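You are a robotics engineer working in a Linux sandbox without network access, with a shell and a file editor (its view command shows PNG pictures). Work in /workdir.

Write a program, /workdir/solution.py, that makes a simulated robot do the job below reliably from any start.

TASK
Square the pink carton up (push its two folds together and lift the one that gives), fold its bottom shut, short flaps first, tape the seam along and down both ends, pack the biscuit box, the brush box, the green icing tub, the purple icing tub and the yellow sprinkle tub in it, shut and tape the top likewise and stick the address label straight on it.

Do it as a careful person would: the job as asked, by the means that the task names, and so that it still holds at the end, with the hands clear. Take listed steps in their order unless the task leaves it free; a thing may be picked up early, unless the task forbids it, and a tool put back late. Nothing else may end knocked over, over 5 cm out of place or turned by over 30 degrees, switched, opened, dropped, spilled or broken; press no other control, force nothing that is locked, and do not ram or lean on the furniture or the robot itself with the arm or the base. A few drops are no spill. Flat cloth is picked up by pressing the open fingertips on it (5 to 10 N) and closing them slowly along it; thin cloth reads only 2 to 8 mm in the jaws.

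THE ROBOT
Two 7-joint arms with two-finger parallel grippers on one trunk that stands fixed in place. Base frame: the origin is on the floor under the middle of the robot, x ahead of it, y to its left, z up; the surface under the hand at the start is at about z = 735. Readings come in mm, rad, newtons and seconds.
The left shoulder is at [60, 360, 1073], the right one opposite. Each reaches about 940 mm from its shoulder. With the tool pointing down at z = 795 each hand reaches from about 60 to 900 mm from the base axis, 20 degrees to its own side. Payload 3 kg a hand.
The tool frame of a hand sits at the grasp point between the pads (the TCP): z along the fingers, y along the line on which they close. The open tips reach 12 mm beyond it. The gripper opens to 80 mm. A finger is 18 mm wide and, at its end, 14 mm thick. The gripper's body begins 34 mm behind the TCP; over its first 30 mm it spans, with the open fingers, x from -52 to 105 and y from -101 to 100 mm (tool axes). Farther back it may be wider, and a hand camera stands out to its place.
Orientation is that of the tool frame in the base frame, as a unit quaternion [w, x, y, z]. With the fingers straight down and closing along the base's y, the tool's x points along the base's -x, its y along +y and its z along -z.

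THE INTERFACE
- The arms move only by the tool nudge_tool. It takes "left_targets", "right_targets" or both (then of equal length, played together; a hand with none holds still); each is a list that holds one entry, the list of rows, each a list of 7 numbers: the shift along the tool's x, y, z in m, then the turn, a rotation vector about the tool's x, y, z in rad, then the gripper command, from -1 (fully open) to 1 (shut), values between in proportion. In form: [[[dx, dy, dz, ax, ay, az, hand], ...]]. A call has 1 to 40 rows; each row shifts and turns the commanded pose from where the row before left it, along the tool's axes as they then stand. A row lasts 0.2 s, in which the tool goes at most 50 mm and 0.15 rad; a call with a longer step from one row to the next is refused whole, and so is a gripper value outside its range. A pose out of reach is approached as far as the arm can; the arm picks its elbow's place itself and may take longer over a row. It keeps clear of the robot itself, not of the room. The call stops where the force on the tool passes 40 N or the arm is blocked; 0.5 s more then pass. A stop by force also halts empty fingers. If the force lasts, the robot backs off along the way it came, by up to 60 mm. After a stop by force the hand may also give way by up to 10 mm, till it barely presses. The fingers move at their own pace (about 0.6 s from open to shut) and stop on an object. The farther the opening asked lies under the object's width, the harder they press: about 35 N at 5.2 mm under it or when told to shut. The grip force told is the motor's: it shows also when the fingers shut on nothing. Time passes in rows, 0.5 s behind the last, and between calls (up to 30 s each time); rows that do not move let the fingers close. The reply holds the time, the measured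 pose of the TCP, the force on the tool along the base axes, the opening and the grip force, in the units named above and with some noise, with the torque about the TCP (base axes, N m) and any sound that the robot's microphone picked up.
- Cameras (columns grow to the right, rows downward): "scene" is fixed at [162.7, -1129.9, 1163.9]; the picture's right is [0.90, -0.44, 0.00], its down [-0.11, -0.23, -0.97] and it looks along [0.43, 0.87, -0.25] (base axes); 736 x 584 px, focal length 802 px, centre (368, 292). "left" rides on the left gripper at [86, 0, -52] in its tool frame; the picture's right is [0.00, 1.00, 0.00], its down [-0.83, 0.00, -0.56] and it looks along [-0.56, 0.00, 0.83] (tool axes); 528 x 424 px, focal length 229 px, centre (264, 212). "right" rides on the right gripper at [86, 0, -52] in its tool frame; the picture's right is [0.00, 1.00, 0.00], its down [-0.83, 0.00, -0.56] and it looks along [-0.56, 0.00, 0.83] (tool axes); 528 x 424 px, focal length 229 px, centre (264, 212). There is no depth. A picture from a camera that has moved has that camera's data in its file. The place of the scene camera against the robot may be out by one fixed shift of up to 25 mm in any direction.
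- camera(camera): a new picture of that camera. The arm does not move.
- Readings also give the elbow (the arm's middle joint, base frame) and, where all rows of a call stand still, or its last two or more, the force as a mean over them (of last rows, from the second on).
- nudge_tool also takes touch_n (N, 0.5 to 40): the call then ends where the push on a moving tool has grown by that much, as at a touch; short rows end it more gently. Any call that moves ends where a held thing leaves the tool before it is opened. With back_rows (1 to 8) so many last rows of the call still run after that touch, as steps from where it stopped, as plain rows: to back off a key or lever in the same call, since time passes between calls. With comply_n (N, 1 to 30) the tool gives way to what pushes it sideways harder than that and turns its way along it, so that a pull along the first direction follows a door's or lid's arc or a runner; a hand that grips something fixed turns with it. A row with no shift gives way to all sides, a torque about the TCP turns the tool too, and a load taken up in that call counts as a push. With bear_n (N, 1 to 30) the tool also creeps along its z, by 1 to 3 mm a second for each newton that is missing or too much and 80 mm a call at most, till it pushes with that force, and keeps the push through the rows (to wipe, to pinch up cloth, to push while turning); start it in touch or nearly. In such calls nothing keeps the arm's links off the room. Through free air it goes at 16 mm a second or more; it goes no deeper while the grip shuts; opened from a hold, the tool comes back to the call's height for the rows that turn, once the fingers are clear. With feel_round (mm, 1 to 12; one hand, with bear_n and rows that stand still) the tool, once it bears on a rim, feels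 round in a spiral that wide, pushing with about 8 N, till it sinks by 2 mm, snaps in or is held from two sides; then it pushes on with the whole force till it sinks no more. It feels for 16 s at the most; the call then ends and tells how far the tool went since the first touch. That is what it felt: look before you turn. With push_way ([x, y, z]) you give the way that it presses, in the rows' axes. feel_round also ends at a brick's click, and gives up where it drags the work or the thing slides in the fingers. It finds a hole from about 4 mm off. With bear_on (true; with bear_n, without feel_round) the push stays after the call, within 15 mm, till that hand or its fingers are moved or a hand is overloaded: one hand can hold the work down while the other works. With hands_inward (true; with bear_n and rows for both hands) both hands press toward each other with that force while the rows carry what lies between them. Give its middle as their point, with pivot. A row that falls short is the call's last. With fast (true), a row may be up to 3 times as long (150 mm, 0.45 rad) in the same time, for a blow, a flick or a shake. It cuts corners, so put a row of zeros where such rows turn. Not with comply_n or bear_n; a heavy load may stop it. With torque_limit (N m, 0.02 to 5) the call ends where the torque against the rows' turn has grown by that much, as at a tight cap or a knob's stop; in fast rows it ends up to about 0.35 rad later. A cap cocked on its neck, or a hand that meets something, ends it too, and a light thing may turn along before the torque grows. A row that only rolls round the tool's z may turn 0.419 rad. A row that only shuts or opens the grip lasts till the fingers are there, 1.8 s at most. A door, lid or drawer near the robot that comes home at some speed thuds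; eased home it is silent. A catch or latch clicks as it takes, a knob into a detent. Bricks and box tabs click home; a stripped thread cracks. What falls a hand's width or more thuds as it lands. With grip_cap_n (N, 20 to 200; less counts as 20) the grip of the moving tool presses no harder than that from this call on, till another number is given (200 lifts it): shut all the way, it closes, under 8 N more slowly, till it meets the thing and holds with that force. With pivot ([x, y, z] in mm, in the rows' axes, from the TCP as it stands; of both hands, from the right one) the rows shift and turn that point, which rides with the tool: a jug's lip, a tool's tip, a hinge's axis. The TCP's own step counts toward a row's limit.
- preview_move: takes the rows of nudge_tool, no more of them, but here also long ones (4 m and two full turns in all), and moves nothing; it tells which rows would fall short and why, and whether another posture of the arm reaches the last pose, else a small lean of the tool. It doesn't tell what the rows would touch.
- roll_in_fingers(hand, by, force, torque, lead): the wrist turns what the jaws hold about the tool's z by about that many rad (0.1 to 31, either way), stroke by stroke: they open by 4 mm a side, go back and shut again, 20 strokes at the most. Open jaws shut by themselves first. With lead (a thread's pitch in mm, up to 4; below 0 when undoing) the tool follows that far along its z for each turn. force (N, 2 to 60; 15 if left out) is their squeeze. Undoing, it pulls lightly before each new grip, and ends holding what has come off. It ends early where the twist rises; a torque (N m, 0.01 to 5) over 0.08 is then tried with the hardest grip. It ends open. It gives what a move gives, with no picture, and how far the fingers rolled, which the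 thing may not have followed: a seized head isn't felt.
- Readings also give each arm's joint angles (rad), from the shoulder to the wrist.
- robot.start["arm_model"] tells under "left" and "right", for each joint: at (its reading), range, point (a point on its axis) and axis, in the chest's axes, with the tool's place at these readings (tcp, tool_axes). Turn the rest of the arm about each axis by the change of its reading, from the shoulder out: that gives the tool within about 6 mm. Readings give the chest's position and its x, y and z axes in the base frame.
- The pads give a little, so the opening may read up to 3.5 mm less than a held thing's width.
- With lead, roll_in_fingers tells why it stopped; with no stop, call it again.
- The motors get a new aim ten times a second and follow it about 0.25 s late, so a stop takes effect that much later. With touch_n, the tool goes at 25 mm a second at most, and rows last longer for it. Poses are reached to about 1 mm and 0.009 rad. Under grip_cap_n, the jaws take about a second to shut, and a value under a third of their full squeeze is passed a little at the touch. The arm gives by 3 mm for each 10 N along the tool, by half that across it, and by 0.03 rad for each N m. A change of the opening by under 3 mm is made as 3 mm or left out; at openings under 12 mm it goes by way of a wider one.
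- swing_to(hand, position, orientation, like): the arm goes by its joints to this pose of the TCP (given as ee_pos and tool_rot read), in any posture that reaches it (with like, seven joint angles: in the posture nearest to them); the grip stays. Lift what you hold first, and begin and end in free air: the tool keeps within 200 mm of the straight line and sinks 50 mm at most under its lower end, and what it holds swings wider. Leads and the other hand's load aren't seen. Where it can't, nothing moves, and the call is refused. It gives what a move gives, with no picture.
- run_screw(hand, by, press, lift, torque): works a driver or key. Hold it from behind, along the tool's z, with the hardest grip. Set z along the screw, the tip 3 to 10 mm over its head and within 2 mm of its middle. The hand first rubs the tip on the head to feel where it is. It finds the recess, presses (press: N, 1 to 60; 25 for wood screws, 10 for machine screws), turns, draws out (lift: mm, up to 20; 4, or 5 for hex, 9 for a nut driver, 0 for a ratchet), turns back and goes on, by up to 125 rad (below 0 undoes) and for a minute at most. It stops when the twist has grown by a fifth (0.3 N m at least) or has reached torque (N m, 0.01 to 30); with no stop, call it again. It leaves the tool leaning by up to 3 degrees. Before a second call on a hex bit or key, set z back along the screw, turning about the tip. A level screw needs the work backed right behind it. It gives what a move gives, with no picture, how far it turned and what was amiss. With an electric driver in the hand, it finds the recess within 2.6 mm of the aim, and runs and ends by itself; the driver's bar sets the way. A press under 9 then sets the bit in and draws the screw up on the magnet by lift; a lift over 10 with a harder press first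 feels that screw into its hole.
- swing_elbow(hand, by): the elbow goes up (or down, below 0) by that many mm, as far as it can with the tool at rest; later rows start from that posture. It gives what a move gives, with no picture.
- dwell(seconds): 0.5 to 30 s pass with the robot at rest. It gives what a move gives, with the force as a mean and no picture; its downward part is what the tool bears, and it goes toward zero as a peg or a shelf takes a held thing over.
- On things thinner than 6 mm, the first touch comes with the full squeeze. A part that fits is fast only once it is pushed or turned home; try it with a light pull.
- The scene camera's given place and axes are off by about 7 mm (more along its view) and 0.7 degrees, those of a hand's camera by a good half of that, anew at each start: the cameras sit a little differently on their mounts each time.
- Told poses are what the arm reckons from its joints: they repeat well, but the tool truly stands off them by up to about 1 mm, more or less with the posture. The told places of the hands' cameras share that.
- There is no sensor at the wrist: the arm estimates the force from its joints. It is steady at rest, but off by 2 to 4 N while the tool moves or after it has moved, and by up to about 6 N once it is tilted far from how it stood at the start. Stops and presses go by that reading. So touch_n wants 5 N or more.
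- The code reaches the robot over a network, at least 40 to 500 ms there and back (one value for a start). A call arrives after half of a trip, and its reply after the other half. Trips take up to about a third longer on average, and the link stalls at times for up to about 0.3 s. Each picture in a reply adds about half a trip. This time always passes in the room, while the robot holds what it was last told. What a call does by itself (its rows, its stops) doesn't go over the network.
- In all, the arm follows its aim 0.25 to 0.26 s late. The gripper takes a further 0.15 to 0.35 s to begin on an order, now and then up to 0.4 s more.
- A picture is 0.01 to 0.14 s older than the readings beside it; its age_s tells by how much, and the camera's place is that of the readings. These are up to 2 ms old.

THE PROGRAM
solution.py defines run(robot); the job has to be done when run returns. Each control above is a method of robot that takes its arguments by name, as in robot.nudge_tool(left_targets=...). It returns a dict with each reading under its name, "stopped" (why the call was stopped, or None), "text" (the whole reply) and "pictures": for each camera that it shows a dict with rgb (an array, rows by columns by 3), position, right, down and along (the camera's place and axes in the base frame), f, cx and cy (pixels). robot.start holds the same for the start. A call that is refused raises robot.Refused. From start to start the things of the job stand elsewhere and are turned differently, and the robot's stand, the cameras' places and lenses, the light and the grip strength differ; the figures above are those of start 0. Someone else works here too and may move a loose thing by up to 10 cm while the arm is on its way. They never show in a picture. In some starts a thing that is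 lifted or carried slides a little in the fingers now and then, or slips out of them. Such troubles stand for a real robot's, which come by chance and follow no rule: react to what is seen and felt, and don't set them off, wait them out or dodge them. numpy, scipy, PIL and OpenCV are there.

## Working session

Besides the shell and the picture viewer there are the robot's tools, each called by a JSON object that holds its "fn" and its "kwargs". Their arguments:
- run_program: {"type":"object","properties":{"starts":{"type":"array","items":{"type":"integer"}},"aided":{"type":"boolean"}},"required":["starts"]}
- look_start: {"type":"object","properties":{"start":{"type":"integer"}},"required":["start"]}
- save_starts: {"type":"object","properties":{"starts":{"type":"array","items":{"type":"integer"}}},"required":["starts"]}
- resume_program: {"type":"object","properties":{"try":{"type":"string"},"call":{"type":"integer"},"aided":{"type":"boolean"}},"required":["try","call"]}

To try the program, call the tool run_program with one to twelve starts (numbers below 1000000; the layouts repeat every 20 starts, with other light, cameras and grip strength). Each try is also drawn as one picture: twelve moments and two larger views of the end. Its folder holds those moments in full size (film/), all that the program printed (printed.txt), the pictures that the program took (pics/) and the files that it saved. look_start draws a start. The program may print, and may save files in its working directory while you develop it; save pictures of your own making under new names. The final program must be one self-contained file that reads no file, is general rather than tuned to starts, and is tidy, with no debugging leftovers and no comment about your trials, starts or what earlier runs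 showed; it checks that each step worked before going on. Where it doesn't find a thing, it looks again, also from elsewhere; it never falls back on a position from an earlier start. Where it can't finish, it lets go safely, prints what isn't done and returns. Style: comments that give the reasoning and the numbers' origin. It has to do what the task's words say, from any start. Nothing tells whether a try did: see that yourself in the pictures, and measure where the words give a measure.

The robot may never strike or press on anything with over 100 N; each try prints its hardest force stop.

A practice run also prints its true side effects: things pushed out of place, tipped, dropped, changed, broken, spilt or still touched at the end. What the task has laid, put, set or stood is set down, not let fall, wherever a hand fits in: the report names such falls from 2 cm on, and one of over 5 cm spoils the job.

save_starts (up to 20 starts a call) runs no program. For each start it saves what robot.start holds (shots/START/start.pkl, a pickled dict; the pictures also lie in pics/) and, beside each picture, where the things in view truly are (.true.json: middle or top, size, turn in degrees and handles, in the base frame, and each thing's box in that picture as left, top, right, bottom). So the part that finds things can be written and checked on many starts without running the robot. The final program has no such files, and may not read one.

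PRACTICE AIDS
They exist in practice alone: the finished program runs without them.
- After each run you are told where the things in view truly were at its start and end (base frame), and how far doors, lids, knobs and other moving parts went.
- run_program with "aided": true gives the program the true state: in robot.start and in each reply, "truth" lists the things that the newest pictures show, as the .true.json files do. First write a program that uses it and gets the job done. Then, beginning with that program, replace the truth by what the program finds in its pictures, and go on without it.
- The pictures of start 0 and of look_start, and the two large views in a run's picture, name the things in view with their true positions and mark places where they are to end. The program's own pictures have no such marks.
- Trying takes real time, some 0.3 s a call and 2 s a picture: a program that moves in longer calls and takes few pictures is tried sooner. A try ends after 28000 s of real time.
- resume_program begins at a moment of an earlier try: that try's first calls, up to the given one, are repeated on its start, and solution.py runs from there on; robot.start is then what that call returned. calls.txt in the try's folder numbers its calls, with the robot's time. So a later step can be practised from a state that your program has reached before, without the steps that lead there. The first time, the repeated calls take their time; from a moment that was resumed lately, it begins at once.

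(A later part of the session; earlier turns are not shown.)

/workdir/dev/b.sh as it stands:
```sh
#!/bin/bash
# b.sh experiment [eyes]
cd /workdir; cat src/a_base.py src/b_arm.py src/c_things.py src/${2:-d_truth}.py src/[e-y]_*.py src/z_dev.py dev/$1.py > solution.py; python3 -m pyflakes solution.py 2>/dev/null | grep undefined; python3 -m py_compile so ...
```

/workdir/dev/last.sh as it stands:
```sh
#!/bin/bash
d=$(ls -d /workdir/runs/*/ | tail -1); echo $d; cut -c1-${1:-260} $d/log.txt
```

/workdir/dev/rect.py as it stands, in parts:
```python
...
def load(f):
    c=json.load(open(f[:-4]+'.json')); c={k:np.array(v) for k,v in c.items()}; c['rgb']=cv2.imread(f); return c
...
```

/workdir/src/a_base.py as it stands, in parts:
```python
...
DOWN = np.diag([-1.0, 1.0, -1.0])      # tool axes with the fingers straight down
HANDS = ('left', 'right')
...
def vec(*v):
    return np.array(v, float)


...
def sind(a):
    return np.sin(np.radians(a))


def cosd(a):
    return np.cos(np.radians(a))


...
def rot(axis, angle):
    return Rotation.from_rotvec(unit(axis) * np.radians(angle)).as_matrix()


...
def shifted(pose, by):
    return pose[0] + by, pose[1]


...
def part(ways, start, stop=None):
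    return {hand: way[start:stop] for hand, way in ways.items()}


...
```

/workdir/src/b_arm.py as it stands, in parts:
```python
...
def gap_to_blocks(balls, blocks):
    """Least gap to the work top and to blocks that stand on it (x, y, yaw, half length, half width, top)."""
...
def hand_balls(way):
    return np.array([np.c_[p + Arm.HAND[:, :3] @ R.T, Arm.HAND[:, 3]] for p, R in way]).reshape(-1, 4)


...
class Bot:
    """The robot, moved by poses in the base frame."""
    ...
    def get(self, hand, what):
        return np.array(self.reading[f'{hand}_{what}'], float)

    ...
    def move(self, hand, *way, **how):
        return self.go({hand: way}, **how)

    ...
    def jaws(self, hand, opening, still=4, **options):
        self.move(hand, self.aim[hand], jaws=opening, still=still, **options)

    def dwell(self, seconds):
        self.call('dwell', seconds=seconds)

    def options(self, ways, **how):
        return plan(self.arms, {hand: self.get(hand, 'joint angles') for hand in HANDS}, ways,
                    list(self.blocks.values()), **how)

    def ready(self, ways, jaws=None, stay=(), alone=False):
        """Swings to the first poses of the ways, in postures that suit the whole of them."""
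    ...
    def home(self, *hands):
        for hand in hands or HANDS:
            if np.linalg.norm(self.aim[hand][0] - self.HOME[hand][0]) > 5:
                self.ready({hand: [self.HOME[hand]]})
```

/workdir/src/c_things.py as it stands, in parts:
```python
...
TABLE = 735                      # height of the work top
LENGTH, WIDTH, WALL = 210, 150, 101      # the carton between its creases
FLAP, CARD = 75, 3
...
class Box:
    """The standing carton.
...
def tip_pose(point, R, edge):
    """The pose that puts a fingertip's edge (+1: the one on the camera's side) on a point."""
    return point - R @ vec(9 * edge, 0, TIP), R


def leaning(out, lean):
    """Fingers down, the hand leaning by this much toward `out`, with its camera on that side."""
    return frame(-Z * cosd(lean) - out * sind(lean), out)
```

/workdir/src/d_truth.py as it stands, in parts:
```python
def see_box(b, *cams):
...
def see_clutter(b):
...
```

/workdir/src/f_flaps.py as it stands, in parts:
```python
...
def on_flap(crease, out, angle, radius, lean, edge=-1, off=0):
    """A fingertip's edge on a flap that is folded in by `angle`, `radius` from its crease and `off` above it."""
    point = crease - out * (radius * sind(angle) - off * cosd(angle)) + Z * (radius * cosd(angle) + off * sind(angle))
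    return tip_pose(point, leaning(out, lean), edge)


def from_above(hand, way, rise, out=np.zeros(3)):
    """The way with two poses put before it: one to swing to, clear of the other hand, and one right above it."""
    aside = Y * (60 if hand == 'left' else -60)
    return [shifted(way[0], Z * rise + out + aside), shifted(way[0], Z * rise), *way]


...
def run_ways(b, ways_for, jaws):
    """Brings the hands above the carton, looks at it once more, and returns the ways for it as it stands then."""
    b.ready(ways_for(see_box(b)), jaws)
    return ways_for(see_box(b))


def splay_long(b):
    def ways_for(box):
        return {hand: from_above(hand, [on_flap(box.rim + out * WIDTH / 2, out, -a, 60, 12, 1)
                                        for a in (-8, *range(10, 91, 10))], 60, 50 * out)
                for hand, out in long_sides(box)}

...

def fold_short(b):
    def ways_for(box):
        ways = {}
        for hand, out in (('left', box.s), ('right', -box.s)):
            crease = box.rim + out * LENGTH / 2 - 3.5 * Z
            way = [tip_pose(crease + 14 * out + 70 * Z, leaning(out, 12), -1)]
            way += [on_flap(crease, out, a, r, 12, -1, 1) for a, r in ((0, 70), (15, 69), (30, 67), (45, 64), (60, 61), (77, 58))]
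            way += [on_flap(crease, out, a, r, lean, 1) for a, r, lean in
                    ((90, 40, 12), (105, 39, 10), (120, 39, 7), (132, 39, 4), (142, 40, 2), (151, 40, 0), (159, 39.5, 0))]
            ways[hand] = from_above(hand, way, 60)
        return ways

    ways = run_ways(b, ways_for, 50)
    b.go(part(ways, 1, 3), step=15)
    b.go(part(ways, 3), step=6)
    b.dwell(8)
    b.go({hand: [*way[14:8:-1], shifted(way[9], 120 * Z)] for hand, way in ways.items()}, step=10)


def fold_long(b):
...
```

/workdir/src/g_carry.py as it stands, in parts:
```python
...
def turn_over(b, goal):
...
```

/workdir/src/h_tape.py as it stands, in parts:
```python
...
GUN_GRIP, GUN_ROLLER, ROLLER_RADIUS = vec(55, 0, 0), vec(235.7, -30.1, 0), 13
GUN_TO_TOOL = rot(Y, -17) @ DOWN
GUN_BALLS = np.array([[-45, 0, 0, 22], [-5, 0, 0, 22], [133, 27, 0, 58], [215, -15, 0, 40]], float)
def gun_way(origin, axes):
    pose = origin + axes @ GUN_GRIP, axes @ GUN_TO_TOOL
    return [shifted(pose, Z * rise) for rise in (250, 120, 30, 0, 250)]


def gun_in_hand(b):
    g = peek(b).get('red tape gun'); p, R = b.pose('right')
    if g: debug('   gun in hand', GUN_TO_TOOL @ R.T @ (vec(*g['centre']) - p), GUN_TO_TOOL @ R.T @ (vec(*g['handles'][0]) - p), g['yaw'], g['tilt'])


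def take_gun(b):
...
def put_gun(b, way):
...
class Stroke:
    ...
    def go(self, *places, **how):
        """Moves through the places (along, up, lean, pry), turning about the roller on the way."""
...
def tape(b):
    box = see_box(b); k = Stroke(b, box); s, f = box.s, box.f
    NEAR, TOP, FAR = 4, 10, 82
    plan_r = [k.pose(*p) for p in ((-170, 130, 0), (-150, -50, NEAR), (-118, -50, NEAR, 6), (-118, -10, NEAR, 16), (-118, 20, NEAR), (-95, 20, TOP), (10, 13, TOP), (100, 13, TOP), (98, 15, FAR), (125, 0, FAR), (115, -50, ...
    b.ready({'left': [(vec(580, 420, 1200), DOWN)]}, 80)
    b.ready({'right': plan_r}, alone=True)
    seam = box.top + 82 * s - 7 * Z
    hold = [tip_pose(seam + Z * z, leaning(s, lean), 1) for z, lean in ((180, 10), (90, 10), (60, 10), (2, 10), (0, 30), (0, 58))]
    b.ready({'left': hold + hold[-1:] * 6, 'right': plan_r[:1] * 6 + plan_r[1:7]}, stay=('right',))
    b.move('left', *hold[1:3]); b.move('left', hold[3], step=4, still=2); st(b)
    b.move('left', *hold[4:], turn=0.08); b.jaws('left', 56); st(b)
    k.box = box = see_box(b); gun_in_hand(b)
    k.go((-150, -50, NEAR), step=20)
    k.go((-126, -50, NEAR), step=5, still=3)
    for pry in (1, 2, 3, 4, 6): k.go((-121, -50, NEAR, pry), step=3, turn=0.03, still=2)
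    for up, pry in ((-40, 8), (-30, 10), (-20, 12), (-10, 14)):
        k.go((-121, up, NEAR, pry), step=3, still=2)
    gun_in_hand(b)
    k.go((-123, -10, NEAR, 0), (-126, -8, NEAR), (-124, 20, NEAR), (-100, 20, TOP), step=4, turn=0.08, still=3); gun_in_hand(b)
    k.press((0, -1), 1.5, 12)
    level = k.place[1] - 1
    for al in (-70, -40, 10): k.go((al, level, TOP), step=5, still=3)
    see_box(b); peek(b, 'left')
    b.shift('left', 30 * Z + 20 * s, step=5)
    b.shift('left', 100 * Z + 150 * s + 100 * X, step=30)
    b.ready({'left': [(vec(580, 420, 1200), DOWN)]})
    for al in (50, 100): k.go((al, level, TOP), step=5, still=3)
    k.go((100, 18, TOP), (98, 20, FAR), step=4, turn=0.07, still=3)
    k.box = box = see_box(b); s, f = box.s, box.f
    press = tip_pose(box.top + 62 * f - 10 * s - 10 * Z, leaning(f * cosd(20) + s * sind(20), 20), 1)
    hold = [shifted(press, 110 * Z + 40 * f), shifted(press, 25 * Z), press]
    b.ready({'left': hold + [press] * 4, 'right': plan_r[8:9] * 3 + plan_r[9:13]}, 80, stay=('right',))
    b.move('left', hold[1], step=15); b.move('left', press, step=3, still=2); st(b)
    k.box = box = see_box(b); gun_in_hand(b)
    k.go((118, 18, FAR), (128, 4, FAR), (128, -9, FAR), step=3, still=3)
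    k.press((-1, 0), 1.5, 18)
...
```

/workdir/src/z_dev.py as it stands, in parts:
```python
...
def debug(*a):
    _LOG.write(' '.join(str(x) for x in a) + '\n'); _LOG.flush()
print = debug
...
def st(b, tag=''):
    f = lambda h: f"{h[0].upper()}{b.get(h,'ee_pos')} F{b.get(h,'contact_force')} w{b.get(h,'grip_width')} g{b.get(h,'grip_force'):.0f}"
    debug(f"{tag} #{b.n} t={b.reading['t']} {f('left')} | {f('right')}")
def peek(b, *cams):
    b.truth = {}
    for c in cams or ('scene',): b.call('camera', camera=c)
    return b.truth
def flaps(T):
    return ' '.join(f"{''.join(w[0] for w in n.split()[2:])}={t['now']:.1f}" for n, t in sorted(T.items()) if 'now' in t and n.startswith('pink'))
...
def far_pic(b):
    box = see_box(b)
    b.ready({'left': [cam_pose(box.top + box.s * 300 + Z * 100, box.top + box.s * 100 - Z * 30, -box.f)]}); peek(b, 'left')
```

```bash
cd /workdir; python3 - <<'E'
import json,glob
for f in sorted(glob.glob('shots/4/pics/*.true.json')):
    d=json.load(open(f))
    print(f)
    for t in (d if isinstance(d,list) else d.get('things',d)): print('  ',t)
    break
E
cat dev/truths.py; ls runs/053_start4; cat runs/053_start4/printed.txt | tail -40 | cut -c1-300
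```

```text
shots/4/pics/000_left.true.json
   {'name': 'pink carton', 'centre': [505.0, 48.0, 737.0], 'size': [210.0, 101.0, 4.0], 'yaw': -88.0, 'tilt': 0, 'foot_top_z': [735.0, 738.0], 'box': [64, 71, 188, 143]}
   {'name': 'biscuit box', 'centre': [765.0, 119.0, 752.0], 'size': [105.0, 52.0, 34.0], 'yaw': -30.0, 'tilt': 0, 'foot_top_z': [735.0, 769.0], 'box': [167, 218, 210, 268]}
   {'name': 'pink carton inside', 'top': [460.0, 46.0, 813.0], 'size': [198.0, 138.0], 'yaw': -88.0}
   {'name': 'brush box', 'centre': [735.0, -85.0, 745.0], 'size': [140.0, 34.0, 20.0], 'yaw': -105.0, 'tilt': 0, 'foot_top_z': [735.0, 755.0], 'box': [48, 216, 128, 246]}
   {'name': 'green icing tub', 'centre': [747.0, -213.0, 753.0], 'size': [48.0, 48.0, 36.0], 'yaw': -69.0, 'tilt': 0, 'foot_top_z': [735.0, 771.0], 'box': [9, 225, 48, 252]}
   {'name': 'purple icing tub', 'centre': [537.0, 416.0, 753.0], 'size': [48.0, 48.0, 36.0], 'yaw': -84.0, 'tilt': 0, 'foot_top_z': [735.0, 771.0], 'box': [330, 119, 367, 155]}
   {'name': 'yellow sprinkle tub', 'centre': [409.0, 281.0, 753.0], 'size': [48.0, 48.0, 36.0], 'yaw': -60.0, 'tilt': 0, 'foot_top_z': [735.0, 771.0], 'box': [241, 7, 281, 58]}
   {'name': 'address label', 'centre': [744.0, 262.0, 810.0], 'size': [76.0, 114.0, 0.0], 'yaw': -62.0, 'tilt': 0, 'foot_top_z': [809.0, 811.0], 'box': [219, 228, 284, 280]}
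   {'name': 'pink carton back top flap', 'centre': [600.0, -98.0, 746.0], 'handles': [[630.0, -97.0, 746.0]], 'moves': 'turns', 'axis': [-0.04, 1.0, 0.0], 'pivot': [562.0, -100.0, 746.0], 'now': 0.0, 'shut_open': [90.0, 0.0], 'box': [0, 149, 115, 194]}
   {'name': 'pink carton right top flap', 'centre': [597.0, -128.0, 739.0], 'handles': [[627.0, -127.0, 739.0]], 'moves': 'turns', 'axis': [0.04, -1.0, 0.03], 'pivot': [559.0, -130.0, 739.0], 'now': -0.0, 'shut_open': [90.0, 0.0]}
   {'name': 'pink carton back wall', 'centre': [511.0, -102.0, 746.0], 'moves': 'turns', 'axis': [-1.0, -0.04, 0.0], 'pivot': [516.0, -207.0, 744.0], 'now': 178.0, 'shut_open': [90.0, 0.0], 'box': [0, 77, 98, 154]}
   {'name': 'pink carton right wall', 'centre': [513.0, -132.0, 739.0], 'moves': 'turns', 'axis': [-1.0, -0.04, 0.0], 'pivot': [509.0, -57.0, 738.0], 'now': 2.0, 'shut_open': [90.0, 0.0]}
   {'name': 'pink carton back bottom flap', 'centre': [423.0, -106.0, 746.0], 'handles': [[394.0, -141.0, 746.0]], 'moves': 'turns', 'axis': [0.04, -1.0, 0.0], 'pivot': [461.0, -104.0, 746.0], 'now': 0.0, 'shut_open': [90.0, 0.0], 'box': [0, 7, 62, 82]}
   {'name': 'pink carton right bottom flap', 'centre': [428.0, -136.0, 739.0], 'handles': [[397.0, -113.0, 739.0]], 'moves': 'turns', 'axis': [-0.04, 1.0, -0.03], 'pivot': [466.0, -134.0, 739.0], 'now': -0.0, 'shut_open': [90.0, 0.0]}
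   {'name': 'pink carton front top flap', 'centre': [594.0, 52.0, 737.0], 'handles': [[623.0, 53.0, 737.0]], 'moves': 'turns', 'axis': [0.04, -1.0, 0.0], 'pivot': [555.0, 50.0, 737.0], 'now': 0.0, 'shut_open': [90.0, 0.0], 'box': [97, 144, 196, 187]}
   {'name': 'red tape gun', 'centre': [541.0, -348.0, 764.0], 'size': [307.0, 125.0, 58.0], 'yaw': 9.0, 'tilt': 0, 'foot_top_z': [735.0, 793.0], 'handles': [[452.0, -381.0, 764.0]]}
import json,glob
def things(i):
    seen={}
    for f in sorted(glob.glob(f'/workdir/shots/{i}/pics/000_*.true.json')):
        for t in json.load(open(f))['things']: seen[t['name']]=t
    return seen
def carton(i):
    T=things(i)
    if 'pink carton' in T: c=T['pink carton']; return A(*c['centre']),c['yaw']
    w=T.get('pink carton back wall') 
    v=-A(*w['axis'])*np.sign(-w['axis'][0]); u=np.cross(v,Z)
    return A(*w['centre'][:2],737)-u*150, round(float(np.degrees(np.arctan2(u[1],u[0]))))
calls.txt
film
film.png
log.txt
pics
printed.txt
solution.py
```

View /workdir/start0/pics/000_scene.png

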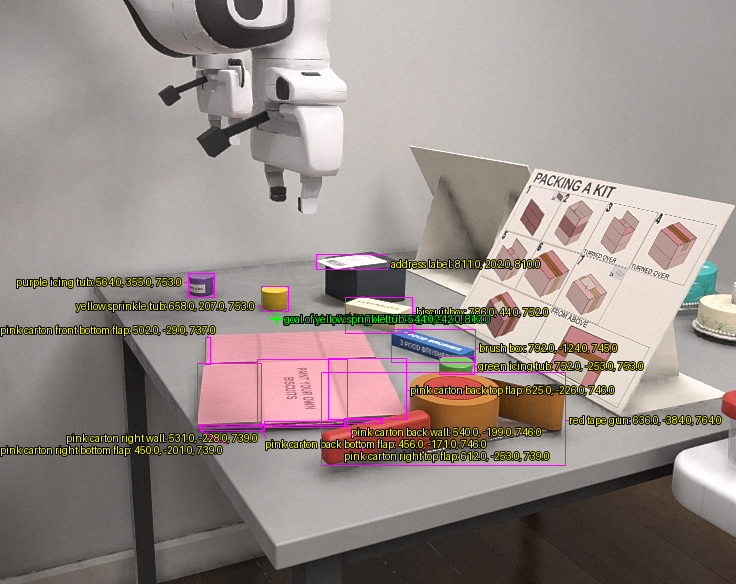

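```bash
cd /workdir; cat > src/i_pack.py <<'E'


# ---------------------------------------------------------------- packing
# name: (length, width, height), and its place in the carton: along, across, the TCP's height, tilt and lean.

GOODS = {'green icing tub': ((48, 48, 36), (-24, 28, 796, 19, 24)),
         'purple icing tub': ((48, 48, 36), (-24, -28, 796, 19, 24)),
         'yellow sprinkle tub': ((48, 48, 36), (24, 0, 796, 19, 15)),
         'biscuit box': ((105, 52, 34), (0, 0, 804, 0, 14)),
         'brush box': ((140, 34, 20), (0, 0, 824, 0, 0))}
BITE = 11


def splay_short(b):
    def ways_for(box):
        return {hand: from_above(hand, [on_flap(box.rim + out * LENGTH / 2 - 3.5 * Z, out, -a, 60, 12, 1)
                                        for a in (-8, *range(10, 101, 10))], 60, 50 * out)
                for hand, out in (('left', box.s), ('right', -box.s))}

    ways = run_ways(b, ways_for, 0)
    b.go(part(ways, 1, 3), step=15)
    b.go(part(ways, 3), step=8)
    b.dwell(3)
    b.go({hand: [*way[:6:-1], shifted(way[7], 130 * Z)] for hand, way in ways.items()}, step=15)


def pick_way(thing, name, yaw):
    (_, _, height), (*_, lean) = GOODS[name]
    pose = vec(*thing[:2], TABLE + height - BITE), leaning(vec(cosd(yaw), sind(yaw), 0), -lean)
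    return [shifted(pose, Z * rise) for rise in (260, 120, 30, 0, 260)]


def stow_way(box, name, side):
    along, across, z, tilt, lean = GOODS[name][1]
    R = rot(np.cross(box.s * (np.sign(along) or 1), Z), tilt) @ leaning(box.f * side, -lean)
    p = box.rim * vec(1, 1, 0) + along * box.s + across * box.f
    return [(p + Z * 1020, R), (p + Z * 920, R), (p + Z * (z + 25), R), (p + Z * z, R), (p + Z * 1020, R)]


def pack(b, name):
    size, (along, across, *_) = GOODS[name]
    thing, box = see_thing(b, name), see_box(b)
    others = [block for key, block in b.blocks.items() if key != name] + [(*box.rim[:2], box.yaw, 170, 140, 890)]
    yaws = np.arange(0, 360, 30) if size[0] == size[1] else thing[2] + vec(0, 180)
    found = []
    for hand in HANDS:
        if (thing[1] - 0) * (1 if hand == 'left' else -1) < -120: continue
        for yaw in yaws:
            pick = pick_way(thing, name, yaw)
            gap = gap_to_blocks(hand_balls(pick[3:4]), others)
            for side in [np.sign(across)] if across else (-1, 1):
                way = pick + stow_way(box, name, side)
                o = b.options({hand: way}, alone=True)
                if o: found.append((min(o[0][0], 0.3) + min(gap, 15) / 30, hand, yaw, side, o[0][0], gap))
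    found.sort(reverse=True); debug(name, thing, *found[:4])
    _, hand, yaw, side, *_ = found[0]
    other = HANDS[hand == 'left']
    b.ready({other: [PARK[other]]})
    pick = pick_way(thing, name, yaw)
    b.ready({hand: pick + stow_way(box, name, side)}, min(size[1] + 22, 80))
    b.move(hand, *pick[1:3]); b.move(hand, pick[3], step=8); b.jaws(hand, 0); st(b, 'grip')
    b.move(hand, pick[4]); 
    way = stow_way(see_box(b), name, side)
    b.move(hand, *way[:3]); st(b, 'over'); debug(peek(b, hand).get(name))
    b.move(hand, way[3], step=5, still=2); st(b, 'in'); debug(peek(b, hand).get(name))
    b.jaws(hand, size[1] + 8)
    b.move(hand, way[1], step=10); b.move(hand, way[4])
    T = peek(b, hand); t = T.get(name)
    if t: debug('  lies at', (vec(*t['centre']) - box.rim) @ box.s, (vec(*t['centre']) - box.rim) @ box.f, t['centre'][2], t['tilt'], t['yaw'])
    del b.blocks[name]
E
cat >> src/d_truth.py <<'E'


def see_thing(b, name):
    T = peek(b, 'scene', 'left', 'right')
    t = T.get(name)
    return (*t['centre'][:2], t['yaw']) if t else b.blocks[name][:3]
E
cat >> src/c_things.py <<'E'


PARK = {'left': (vec(580, 420, 1200), DOWN), 'right': (vec(580, -420, 1200), DOWN)}
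E
cat > dev/e24.py <<'E'
def run(robot):
    b = Bot(robot); b.home('left'); see_clutter(b)
    b.arms['right'].load = np.c_[(GUN_BALLS[:, :3] - GUN_GRIP) @ GUN_TO_TOOL, GUN_BALLS[:, 3]]
    put_gun(b, gun_way(vec(452, -381, 764), rot(Z, 9))); b.home(); see_clutter(b)
    b.blocks.setdefault('green icing tub', (747, -213, 0, 24, 24, 771))
    turn_over(b, Box(490, -40, 90, True)); b.home(); see_box(b)
    splay_long(b); splay_short(b); b.home(); see_box(b); st(b, 'SPLAYED')
    for name in GOODS: pack(b, name); st(b, 'PACKED ' + name)
    b.home(); see_box(b)
E
sed -i 's/for a in (-8, \*range(10, 91, 10))\], 60, 50 \* out)/for a in (-8, *range(10, 101, 10))], 60, 50 * out)/' src/f_flaps.py; dev/b.sh e24
```

```text
(no output)
```

{"fn": "resume_program", "kwargs": {"try": "runs/053_start4", "call": 160, "aided": true}}

```text
start 4: the program crashed; ended at 584 s after 146 calls; force stops 1, the hardest at 40 N; side effects: none; picture: runs/054_start4/film.png
truly, at the start (base frame, mm): pink carton middle [505.0, 48.0, 737.0], turned -88.0 degrees; biscuit box middle [765.0, 119.0, 752.0], turned -30.0 degrees; pink carton inside top [460.0, 46.0, 813.0], turned -88.0 degrees; brush box middle [735.0, -85.0, 745.0], turned -105.0 degrees; green icing tub middle [747.0, -213.0, 753.0], turned -69.0 degrees; purple icing tub middle [537.0, 416.0, 753.0], turned -84.0 degrees; yellow sprinkle tub middle [409.0, 281.0, 753.0], turned -60.0 degrees; address label middle [744.0, 262.0, 810.0], turned -62.0 degrees; pink carton back top flap middle [600.0, -98.0, 746.0], turned to 0.0 degrees (shut 90.0, open 0.0); pink carton right top flap middle [597.0, -128.0, 739.0], turned to -0.0 degrees (shut 90.0, open 0.0); pink carton back wall middle [511.0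, -102.0, 746.0], turned to 178.0 degrees (shut 90.0, open 0.0); pink carton right wall middle [513.0, -132.0, 739.0], turned to 2.0 degrees (shut 90.0, open 0.0); pink carton back bottom flap middle [423.0, -106.0, 746.0], turned to 0.0 degrees (shut 90.0, open 0.0); pink carton right bottom flap middle [428.0, -136.0, 739.0], turned to -0.0 degrees (shut 90.0, open 0.0); pink carton front top flap middle [594.0, 52.0, 737.0], turned to 0.0 degrees (shut 90.0, open 0.0); red tape gun middle [541.0, -348.0, 764.0], turned 9.0 degrees
truly, at the end (base frame, mm): pink carton middle [563.0, -43.0, 787.0], turned -91.0 degrees; biscuit box middle [484.0, -45.0, 795.0], turned -1.0 degrees; brush box middle [735.0, -84.0, 745.0], turned -105.0 degrees; green icing tub middle [515.0, -66.0, 759.0], turned 19.0 degrees; purple icing tub middle [458.0, -69.0, 759.0], turned -53.0 degrees; yellow sprinkle tub middle [487.0, -9.0, 760.0], turned -91.0 degrees; pink carton front top flap middle [592.0, -43.0, 863.0], turned to -49.7 degrees (shut 90.0, open 0.0); carton leaflet middle [914.0, -165.0, 868.0], turned -87.0 degrees; pink carton front bottom flap middle [525.0, -43.0, 737.0], turned to 90.1 degrees (shut 90.0, open 0.0); pink carton right bottom flap middle [484.0, -114.0, 740.0], turned to 89.7 degrees (shut 90.0, open 0.0); pink carton right wall middle [484.0, -152.0, 787.0], turned to 87.7 degrees (shut 90.0, open 0.0); pink carton left bottom flap middle [488.0, 24.0, 740.0], turned to 89.7 degrees (shut 90.0, open 0.0); pink carton right top flap middle [485.0, -183.0, 855.0], turned to -56.3 degrees (shut 90.0, open 0.0); pink carton back bottom flap middle [447.0, -47.0, 737.0], turned to 90.0 degrees (shut 90.0, open 0.0); pink carton left wall middle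 [487.0, 62.0, 787.0], turned to 87.7 degrees (shut 90.0, open 0.0); red tape gun middle [547.0, -348.0, 764.0], turned 9.0 degrees
truly, parts that move: pink carton back top flap turns from 90 (shut) to 0 (open) degrees: 0 at the start, -99.8 to 1.1 on the way, -50.3 at the end; pink carton right top flap turns from 90 (shut) to 0 (open) degrees: -0 at the start, -99.5 to -0 on the way, -56.3 at the end; pink carton back wall turns from 90 (shut) to 0 (open) degrees: 178 at the start, 92.3 to 178 on the way, 92.3 at the end; pink carton right wall turns from 90 (shut) to 0 (open) degrees: 2 at the start, 2 to 87.7 on the way, 87.7 at the end; pink carton back bottom flap turns from 90 (shut) to 0 (open) degrees: 0 at the start, 0 to 90.4 on the way, 90 at the end; pink carton right bottom flap turns from 90 (shut) to 0 (open) degrees: -0 at the start, -0 to 91.8 on the way, 89.7 at the end; pink carton front top flap turns from 90 (shut) to 0 (open) degrees: 0 at the start, -98.7 to 0 on the way, -49.7 at the end; pink carton left bottom flap turns from 90 (shut) to 0 (open) degrees: 90.8 at the start, 89.7 to 90.8 on the way, 89.7 at the end
Traceback (most recent call last):
  File "solution.py", line 811, in run
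    for name in GOODS: pack(b, name); st(b, 'PACKED ' + name)
                       ~~~~^^^^^^^^^
  File "solution.py", line 752, in pack
    b.move(hand, *pick[1:3]); b.move(hand, pick[3], step=8); b.jaws(hand, 0); st(b, 'grip')
                                                             ~~~~~~^^^^^^^^^
  File "solution.py", line 288, in jaws
    self.move(hand, self.aim[hand], jaws=opening, still=still, **options)
    ~~~~~~~~~^^^^^^^^^^^^^^^^^^^^^^^^^^^^^^^^^^^^^^^^^^^^^^^^^^^^^^^^^^^^
  File "solution.py", line 282, in move
    return self.go({hand: way}, **how)
           ~~~~~~~^^^^^^^^^^^^^^^^^^^^
  File "solution.py", line 277, in go
    raise Trouble(reply['stopped'] or 'a pose was out of reach')
<run_path>.Trouble: stopped in row 1 (right hand): the force on the tool passed its limit at 40 N (the readings are from after the stop); the commanded pose is now the measured one
```

```bash
cd /workdir; dev/last.sh 330 | grep -v '^ready' | tail -75
```

```text
/workdir/runs/054_start4/
{'biscuit box': (765.0, 119.0, -30.0, 52.5, 26.0, 769.0), 'brush box': (735.0, -85.0, -105.0, 70.0, 17.0, 755.0), 'green icing tub': (747.0, -213.0, -69.0, 24.0, 24.0, 771.0), 'yellow sprinkle tub': (409.0, 281.0, -60.0, 24.0, 24.0, 771.0), 'feeder': (np.float64(756.361266300025), np.float64(268.5726018790025), -62.0, 60, 71, 81
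   gun in hand [42.1 17.2  1. ] [-50.9  -0.2   0.2] 9.0 0
down #8 t=346.4 L[ 479.9  300.2 1139.7] F[ 0.4  2.2 -1.3] w79.5 g0 | R[ 507.4 -371.1  766.8] F[-0.7 -1.3 -3.7] w22.1 g24
{'biscuit box': (765.0, 119.0, -30.0, 52.5, 26.0, 769.0), 'brush box': (735.0, -85.0, -105.0, 70.0, 17.0, 755.0), 'green icing tub': (747.0, -213.0, -69.0, 24.0, 24.0, 771.0), 'yellow sprinkle tub': (409.0, 281.0, -60.0, 24.0, 24.0, 771.0), 'feeder': (np.float64(756.361266300025), np.float64(268.5726018790025), -62.0, 60, 71, 81
box [483.4 -32.6 911.5] 95.0 tilt 90 z 861.0 bbf=90.3 bw=92.5 fbf=90.2 lbf=90.8 lw=87.5 rbf=91.7 rw=87.5
1 [(np.float64(-8.357166360276523), {'left': array([ 2. , -1. , -1.7,  2.2, -2.9, -0.6,  1.5]), 'right': array([-1.6,  1.7,  1.6,  2.5, -0.8,  0.9, -1. ])})] [np.float64(6.9894166741378285), np.float64(-10.217981459563767)]
-1 [(np.float64(0.4294608375811042), {'left': array([ 0.1, -0.2,  0.1,  2.6,  1.5,  1.1, -2.3]), 'right': array([ 0. , -0.1, -0.1,  2.4,  1.2,  1.3, -2.3])})] [np.float64(6.9894166741378285), np.float64(-10.217981459563767)]
box [483.4 -32.6 911.5] 95.0 tilt 90 z 861.0 bbf=90.3 bw=92.5 fbf=90.2 lbf=90.8 lw=87.5 rbf=91.7 rw=87.5
box [483.4 -32.6 911.5] 95.0 tilt 90 z 861.0 bbf=90.3 bw=92.5 fbf=90.2 lbf=90.8 ltf=0.0 lw=87.5 rbf=91.7 rw=87.5
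 #23 t=373.4 L[471.3  88.1 841.2] F[-6.1 13.1  3.3] w80.1 g1 | R[ 497.3 -154.4  840.7] F[  8.  -10.2   1.4] w80.1 g0
 #24 t=375.3 L[471.3  88.4 854.4] F[-6.1 10.8 -1.7] w80.1 g1 | R[ 497.2 -154.1  855. ] F[  8.3 -11.3   0.7] w80.1 g0
box [484.4 -33.3 911.5] 96.0 tilt 90 z 875.0 bw=92.5 fbf=90.2 lbf=90.7 ltf=0.0 lw=87.5 rbf=91.7 rtf=-0.0 rw=87.5
 #28 t=387.5 L[492.7  84.6 966. ] F[ 0.9 12.8 -0.8] w80.1 g0 | R[ 488.9 -159.4  964.9] F[ -0.1 -10.1   1.8] w80.1 g0
{'name': 'pink carton', 'centre': [565.0, -36.0, 939.0], 'size': [210.0, 101.0, 4.0], 'yaw': -91.0, 'tilt': 89, 'foot_top_z': [888.0, 990.0]}
 #31 t=392.3 L[491.9  84.1 813.1] F[ 2.  11.4  3.3] w80.1 g0 | R[ 488.8 -159.7  811.6] F[ -1.9 -11.7   3.1] w80.1 g0
{'name': 'pink carton', 'centre': [565.0, -36.0, 787.0], 'size': [210.0, 101.0, 4.0], 'yaw': -91.0, 'tilt': 90, 'foot_top_z': [737.0, 838.0]}
box [487.6 -39.  839. ] 90.0 tilt 90 z 787.0 btf=1.0 bw=92.3 ftf=-0.0 ltf=0.0 lw=87.7 rbf=89.9 rtf=-0.0 rw=87.7
box [487.6 -39.  839. ] 90.0 tilt 90 z 787.0 btf=1.0 bw=92.3 ftf=-0.0 ltf=0.0 lw=87.7 rbf=89.9 rtf=-0.0 rw=87.7
box [487.6 -39.  839. ] 90.0 tilt 90 z 787.0 btf=1.0 bw=92.3 ftf=-0.0 ltf=0.0 lw=87.7 rbf=89.9 rtf=-0.0 rw=87.7
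box [487.6 -39.  839. ] 90.0 tilt 90 z 787.0 bbf=90.2 btf=1.0 bw=92.3 fbf=90.2 ftf=-0.0 ltf=0.0 lw=87.7 rtf=-0.0 rw=87.7
box [487.6 -39.  839. ] 90.0 tilt 90 z 787.0 bbf=90.1 btf=-50.4 bw=92.3 fbf=90.1 ftf=-49.7 ltf=0.0 lw=87.7 rtf=-0.0 rw=87.7
box [487.6 -39.  839. ] 90.0 tilt 90 z 787.0 btf=-50.4 ftf=-49.7 lbf=89.8 ltf=0.0 lw=87.7 rbf=89.8 rtf=-0.0 rw=87.7
box [487.5 -38.7 839. ] 89.0 tilt 90 z 787.0 btf=-50.3 bw=92.3 ftf=-49.7 ltf=-57.3 lw=87.7 rbf=89.8 rtf=-56.4 rw=87.7
SPLAYED #57 t=451.2 L[ 479.9  300.1 1139.8] F[-0.7 -0.8 -1.6] w0.0 g19 | R[ 480.2 -300.2 1140.2] F[ 1.  -2.1  0.1] w0.0 g19
box [487.5 -38.7 839. ] 89.0 tilt 90 z 787.0 btf=-50.3 bw=92.3 ftf=-49.7 ltf=-57.3 lw=87.7 rtf=-56.4 rw=87.7
green icing tub (747.0, -213.0, -69.0) (0.8, 'right', np.int64(270), np.int64(1), np.float64(0.42699188522223497), np.float64(17.02579413718368)) (np.float64(0.7932012036496311), 'right', np.int64(240), np.int64(1), np.float64(0.2932012036496311), np.float64(32.57204710329981)) (np.float64(0.781556990633748), 'right', np.int64(3
grip #67 t=464.6 L[ 580.1  420.  1200. ] F[-0.4  0.7 -0.3] w0.0 g18 | R[ 747.3 -212.2  759.5] F[-0.4 -0.7 -0.5] w47.3 g24
box [486.5 -38.7 839. ] 89.0 tilt 90 z 787.0 btf=-50.3 fbf=90.1 ftf=-49.7 rbf=89.8 rtf=-56.4 rw=87.7
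over #70 t=471.3 L[ 579.9  420.  1200.1] F[-0.9  0.8 -1.1] w0.0 g19 | R[513.3 -63.1 820.9] F[-0.4 -0.5 -1.4] w47.3 g24
{'name': 'green icing tub', 'centre': [514.0, -65.0, 815.0], 'size': [48.0, 48.0, 36.0], 'yaw': 19.0, 'tilt': 19, 'foot_top_z': [788.0, 842.0]}
in #72 t=473.6 L[ 580.1  420.  1200. ] F[-0.4 -0.1 -1.7] w0.0 g19 | R[513.7 -63.2 796.2] F[ 1.6 -1.   0.9] w47.3 g24
{'name': 'green icing tub', 'centre': [515.0, -65.0, 790.0], 'size': [48.0, 48.0, 36.0], 'yaw': 19.0, 'tilt': 19, 'foot_top_z': [763.0, 817.0]}
  lies at -22.841475854394687 27.883352731852344 759.0 8 19.0
PACKED green icing tub #77 t=480.5 L[ 580.4  420.  1199.8] F[ 0.7  1.2 -1.5] w0.0 g19 | R[ 513.7  -64.6 1019.6] F[ 2.5 -1.3 -0.5] w56.3 g0
box [486.5 -38.7 839. ] 89.0 tilt 90 z 787.0 btf=-50.3 bw=92.3 ftf=-49.7 ltf=-57.3 lw=87.7 rbf=89.8 rtf=-56.4 rw=87.7
purple icing tub (537.0, 416.0, -84.0) (0.8, 'left', np.int64(150), np.int64(-1), np.float64(0.37066160175506296), np.float64(52.294000204411645)) (0.8, 'left', np.int64(120), np.int64(-1), np.float64(0.4927502299845372), np.float64(52.294000204411645)) (0.8, 'left', np.int64(90), np.int64(-1), np.float64(0.4158127531069863), np
grip #87 t=494.5 L[537.8 416.7 759.8] F[-0.5  0.4 -1.2] w46.8 g24 | R[ 579.9 -419.9 1200.1] F[0.9 0.4 0.8] w56.3 g0
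box [486.5 -38.7 839. ] 89.0 tilt 90 z 787.0 ltf=-57.3 lw=87.7 rtf=-56.4
over #90 t=501.4 L[459.  -62.4 819.2] F[-0.6 -1.8 -2. ] w46.8 g24 | R[ 580.  -420.1 1200. ] F[1.3 0.3 1.9] w56.3 g0
{'name': 'purple icing tub', 'centre': [458.0, -65.0, 813.0], 'size': [48.0, 48.0, 36.0], 'yaw': -54.0, 'tilt': 19, 'foot_top_z': [785.0, 841.0]}
in #92 t=503.7 L[458.9 -62.4 794.3] F[-0.1 -0.8 -1.2] w46.8 g24 | R[ 580.  -420.1 1200. ] F[1.3 0.3 1.8] w56.3 g0
{'name': 'purple icing tub', 'centre': [458.0, -65.0, 788.0], 'size': [48.0, 48.0, 36.0], 'yaw': -54.0, 'tilt': 19, 'foot_top_z': [760.0, 816.0]}
  lies at -25.818506005195353 -28.073213384031 759.0 8 -54.0
PACKED purple icing tub #97 t=510.5 L[ 457.7  -62.3 1018.1] F[ 0.6 -1.  -1.9] w55.7 g0 | R[ 580. -420. 1200.] F[2.9 0.4 1. ] w56.3 g0
box [486.5 -38.7 839. ] 89.0 tilt 90 z 787.0 bbf=90.0 btf=-50.3 bw=92.3 ftf=-49.7 ltf=-57.3 lw=87.7 rbf=89.8 rtf=-56.4 rw=87.7
yellow sprinkle tub (409.0, 281.0, -60.0) (0.8, 'left', np.int64(210), -1, np.float64(0.317798097631651), np.float64(55.751104535078525)) (0.8, 'left', np.int64(180), -1, np.float64(0.3502426232646507), np.float64(43.58286985821593)) (0.8, 'left', np.int64(150), 1, np.float64(0.34763377219550495), np.float64(44.01961643836387)) 
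grip #107 t=524.3 L[407.7 281.7 760.1] F[0.2 0.  1.8] w47.3 g24 | R[ 580. -420. 1200.] F[ 1.7 -0.3 -1.1] w56.3 g0
box [486.5 -38.7 839. ] 89.0 tilt 90 z 787.0 bbf=90.0 btf=-50.3 bw=92.3 ftf=-49.7 lbf=89.8 ltf=-57.3 lw=87.7 rtf=-56.4
over #110 t=530.2 L[486.1 -13.5 820.5] F[ 0.9  0.8 -1.8] w47.3 g24 | R[ 579.9 -420.1 1200.2] F[ 1.1 -2.3  0.2] w56.3 g0
{'name': 'yellow sprinkle tub', 'centre': [487.0, -12.0, 814.0], 'size': [48.0, 48.0, 36.0], 'yaw': -90.0, 'tilt': 19, 'foot_top_z': [789.0, 839.0]}
in #112 t=532.5 L[486.7 -13.2 797.1] F[0.  1.5 3.8] w47.3 g24 | R[ 579.7 -420.  1200.3] F[ 0.9 -2.3  0.4] w56.3 g0
{'name': 'yellow sprinkle tub', 'centre': [487.0, -12.0, 790.0], 'size': [48.0, 48.0, 36.0], 'yaw': -90.0, 'tilt': 19, 'foot_top_z': [765.0, 815.0]}
  lies at 30.679084710243785 -0.054964984983533936 760.0 0 -91.0
PACKED yellow sprinkle tub #117 t=539.8 L[ 487.   -13.2 1019.8] F[-0.5  0.8 -1.8] w56.3 g0 | R[ 579.9 -420.1 1200.2] F[-0.5 -0.3  0.5] w56.3 g0
box [486.5 -44.7 839. ] 89.0 tilt 90 z 787.0 btf=-50.3 bw=92.3 ftf=-49.7 lbf=89.7 ltf=-57.2 lw=87.7 rtf=-56.3 rw=87.7
biscuit box (765.0, 119.0, -30.0) (np.float64(0.10771900441393378), 'left', np.float64(-30.0), 1, np.float64(0.42950722185877943), np.float64(-5.768429867581986)) (np.float64(-12.26463067184335), 'left', np.float64(-30.0), -1, np.float64(-12.072349676257284), np.float64(-5.768429867581986))
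grip #127 t=555.6 L[763.9 118.9 757.9] F[ 1.3 -1.4  0.7] w51.5 g24 | R[ 579.7 -420.2 1200.2] F[ 1.6 -0.4  1.2] w56.3 g0
box [486.5 -44.7 839. ] 89.0 tilt 90 z 787.0 fbf=90.1 ftf=-49.7 lbf=89.7 ltf=-57.2 lw=87.7
over #130 t=561.5 L[485.4 -43.7 830.3] F[-1.3  1.1  0.3] w51.5 g24 | R[ 579.6 -420.  1200.3] F[ 1.  -0.6  1.2] w56.3 g0
{'name': 'biscuit box', 'centre': [485.0, -45.0, 824.0], 'size': [105.0, 52.0, 34.0], 'yaw': -1.0, 'tilt': 0, 'foot_top_z': [807.0, 841.0]}
in #132 t=563.9 L[485.3 -44.1 804.8] F[-0.1 -1.  -1.3] w51.5 g24 | R[ 579.8 -420.1 1200.3] F[ 1.  -1.7  0.2] w56.3 g0
{'name': 'biscuit box', 'centre': [484.0, -45.0, 799.0], 'size': [105.0, 52.0, 34.0], 'yaw': -1.0, 'tilt': 0, 'foot_top_z': [782.0, 816.0]}
  lies at -0.3685510589161966 -2.513483470896916 795.0 0 -1.0
PACKED biscuit box #137 t=570.5 L[ 486.3  -43.9 1020.9] F[ 0.3  0.9 -1.4] w60.5 g0 | R[ 579.9 -420.1 1200.1] F[-0.1 -1.1  0.1] w56.3 g0
box [486.5 -44.7 839. ] 89.0 tilt 90 z 787.0 bbf=90.0 btf=-50.3 bw=92.3 fbf=90.1 ftf=-49.7 ltf=-57.2 lw=87.7 rtf=-56.3 rw=87.7
brush box (735.0, -85.0, -105.0) (np.float64(0.5095030659658941), 'right', np.float64(-105.0), 1, np.float64(0.38940659271712474), np.float64(6.285091978976823)) (np.float64(0.5095030659658941), 'right', np.float64(-105.0), -1, np.float64(0.37460195275359864), np.float64(6.285091978976823)) (np.float64(0.3553129139451692), 'righ
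   >> stopped in row 1 (right hand): the force on the tool passed its limit at 40 N (the readings are from after the stop); the commanded pose is now the measured one
```

View /workdir/runs/054_start4/film.png

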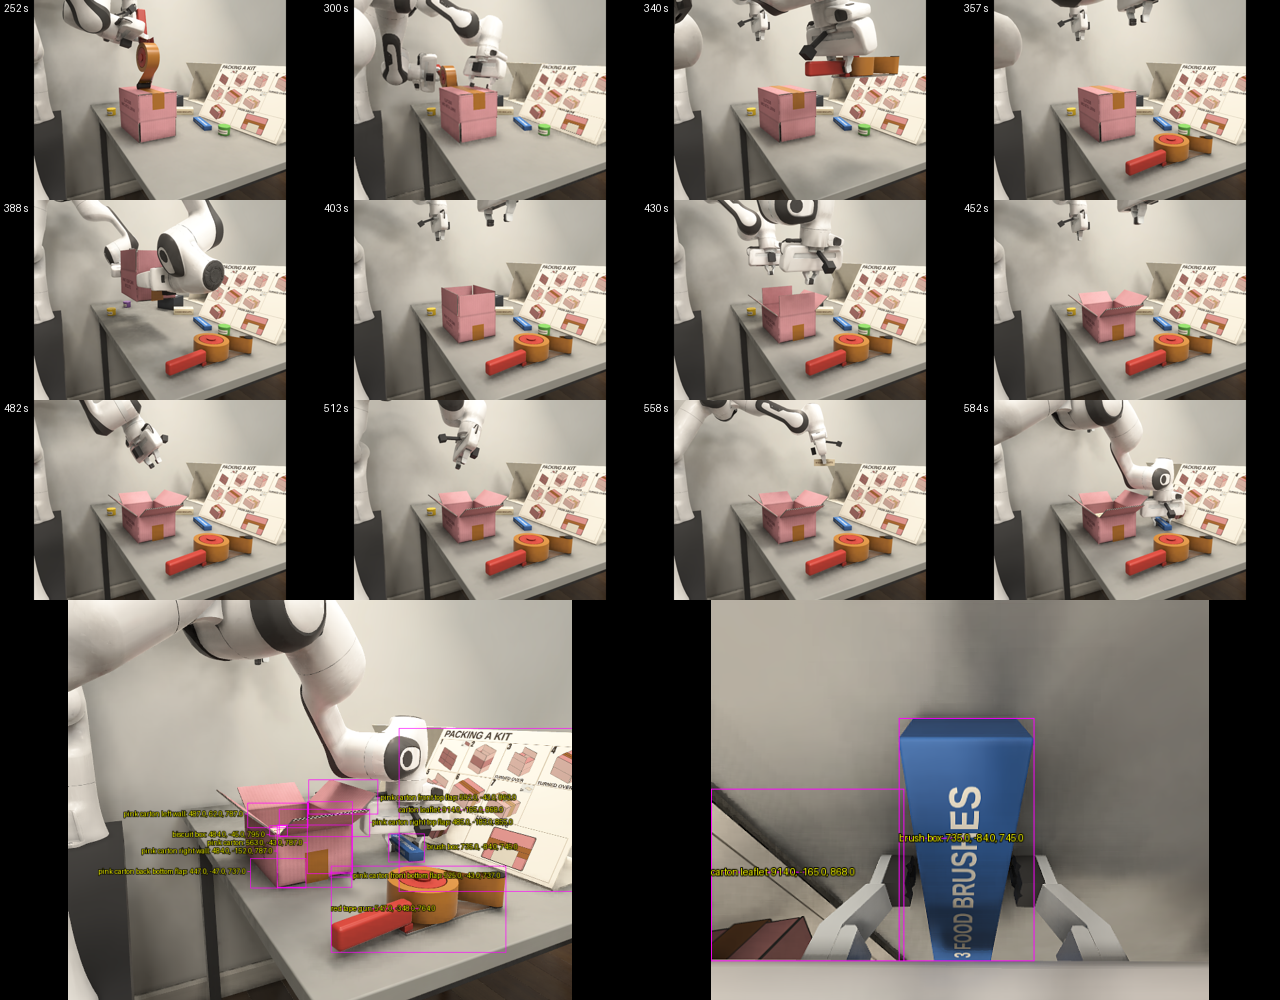

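```bash
cd /workdir; python3 - <<'E'
import re
p='src/i_pack.py'; s=open(p).read()
s=s.replace("TABLE + height - BITE)","TABLE + max(height - BITE, 15))").replace("(0, 0, 824, 0, 0)","(0, 0, 829, 0, 0)")
s=s.replace("(-24, 28, 796, 19, 24)","(-27, 32, 796, 19, 24)").replace("(-24, -28, 796, 19, 24)","(-27, -32, 796, 19, 24)").replace("(24, 0, 796, 19, 15)","(26, 0, 796, 19, 15)")
open(p,'w').write(s)
p='src/f_flaps.py'; s=open(p).read()
s=s.replace("""            way = [tip_pose(crease + 14 * out + 70 * Z, leaning(out, 12), -1)]
            way += [on_flap(crease, out, a, r, 12, -1, 1) for a, r in ((0, 70),""","""            way = raising(crease, out, 12, min(box.flaps.get(hand, -56 * box.upright), 0))
            way += [on_flap(crease, out, a, r, 12, -1, 1) for a, r in ((0, 70),""")
s=s.replace("def fold_short(b):",'''def raising(crease, out, lean, angle):
    """The side of the fingers meets the edge of a flap that stands at `angle` and brings it upright."""
    def at(a, off):
        return tip_pose(crease - out * (FLAP * sind(a) - off) + Z * (FLAP * cosd(a) - 12), leaning(out, lean), -1)

    return [at(angle, 16), *(at(a, 1) for a in np.linspace(angle, 0, 5)[:4])]


def fold_short(b):''')
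s=s.replace("b.go({hand: [*way[14:8:-1], shifted(way[9], 120 * Z)] for hand, way in ways.items()}, step=10)","b.go({hand: [*way[-2:-8:-1], shifted(way[-7], 120 * Z)] for hand, way in ways.items()}, step=10)")
open(p,'w').write(s)
p='src/h_tape.py'; s=open(p).read()
i=s.index("    k.go((100, 18, TOP), (98, 20, FAR)")
s=s[:i]+'''    k.go((100, 22, TOP), (98, 24, FAR), step=14, still=3)
    k.box = box = see_box(b); s, f = box.s, box.f
    press = tip_pose(box.top + 62 * f - 10 * s - 10 * Z, leaning(f * cosd(20) + s * sind(20), 20), 1)
    hold = [shifted(press, 110 * Z + 40 * f), shifted(press, 25 * Z), press]
    b.ready({'left': hold + [press] * 4, 'right': plan_r[8:9] * 3 + plan_r[9:13]}, 80, stay=('right',))
    b.move('left', hold[1], step=15); b.move('left', press, step=3, still=2); st(b)
    k.box = box = see_box(b); gun_in_hand(b)
    k.go((120, 22, FAR), (130, 6, FAR), (130, -7, FAR), step=3, still=3)
    k.press((-1, 0), 1.5, 18)
    wall = k.place[0]
    for up in (-18, -28, -38, -48): k.go((k.place[0] - 0.5, up, FAR), step=3, still=3)
    b.heard.clear(); gun_in_hand(b)
    for lean in (70, 60, 50, 45, 42, 39, 36, 33, 30, 27, 24):
        k.go((wall - 3, -48, lean), step=8, still=3)
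        if b.heard['snap']: break
    k.go((135, -48, 45), (160, -48, 45), step=8, still=3)
    b.move('left', hold[0], step=15); b.ready({'left': [(vec(580, 420, 1200), DOWN)]})
    k.go((160, 45, 35), (100, 80, 25), (-190, 130, 0), step=20)
'''
s=s.replace("NEAR, TOP, FAR = 4, 10, 82","NEAR, TOP, FAR = 4, 10, 76").replace("((-40, 8), (-30, 10), (-20, 12), (-10, 14))","((-40, 7), (-30, 8), (-20, 8.5), (-10, 9))")
s=s.replace("(115, -50, FAR), (120, -66, 36), (150, -60, 45), (150, 45, 35))]","(115, -50, FAR), (117, -48, 36), (160, -48, 45), (160, 45, 35))]")
open(p,'w').write(s)
E
grep -n "^29[5-9] " runs/054_start4/calls.txt
cat > dev/e25.py <<'E'
def run(robot):
    b = Bot(robot); see_clutter(b)
    b.blocks.setdefault('brush box', (735, -85, -105, 70, 17, 755))
    for n in list(GOODS)[:4]: b.blocks.pop(n, 0)
    pack(b, 'brush box'); b.home(); see_box(b); st(b, 'PACKED')
    fold_short(b); b.home(); see_box(b); st(b, 'SHORT'); fold_long(b); b.home(); see_box(b); st(b, 'LONG')
    way = take_gun(b); tape(b); put_gun(b, way); b.home(); st(b, 'TAPED'); far_pic(b); b.home()
E
dev/b.sh e25
```

```text
295:295 569.2 s nudge_tool
296:296 570.5 s nudge_tool
297:297 570.8 s camera
298:298 571.0 s camera
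299:299 571.2 s camera
```

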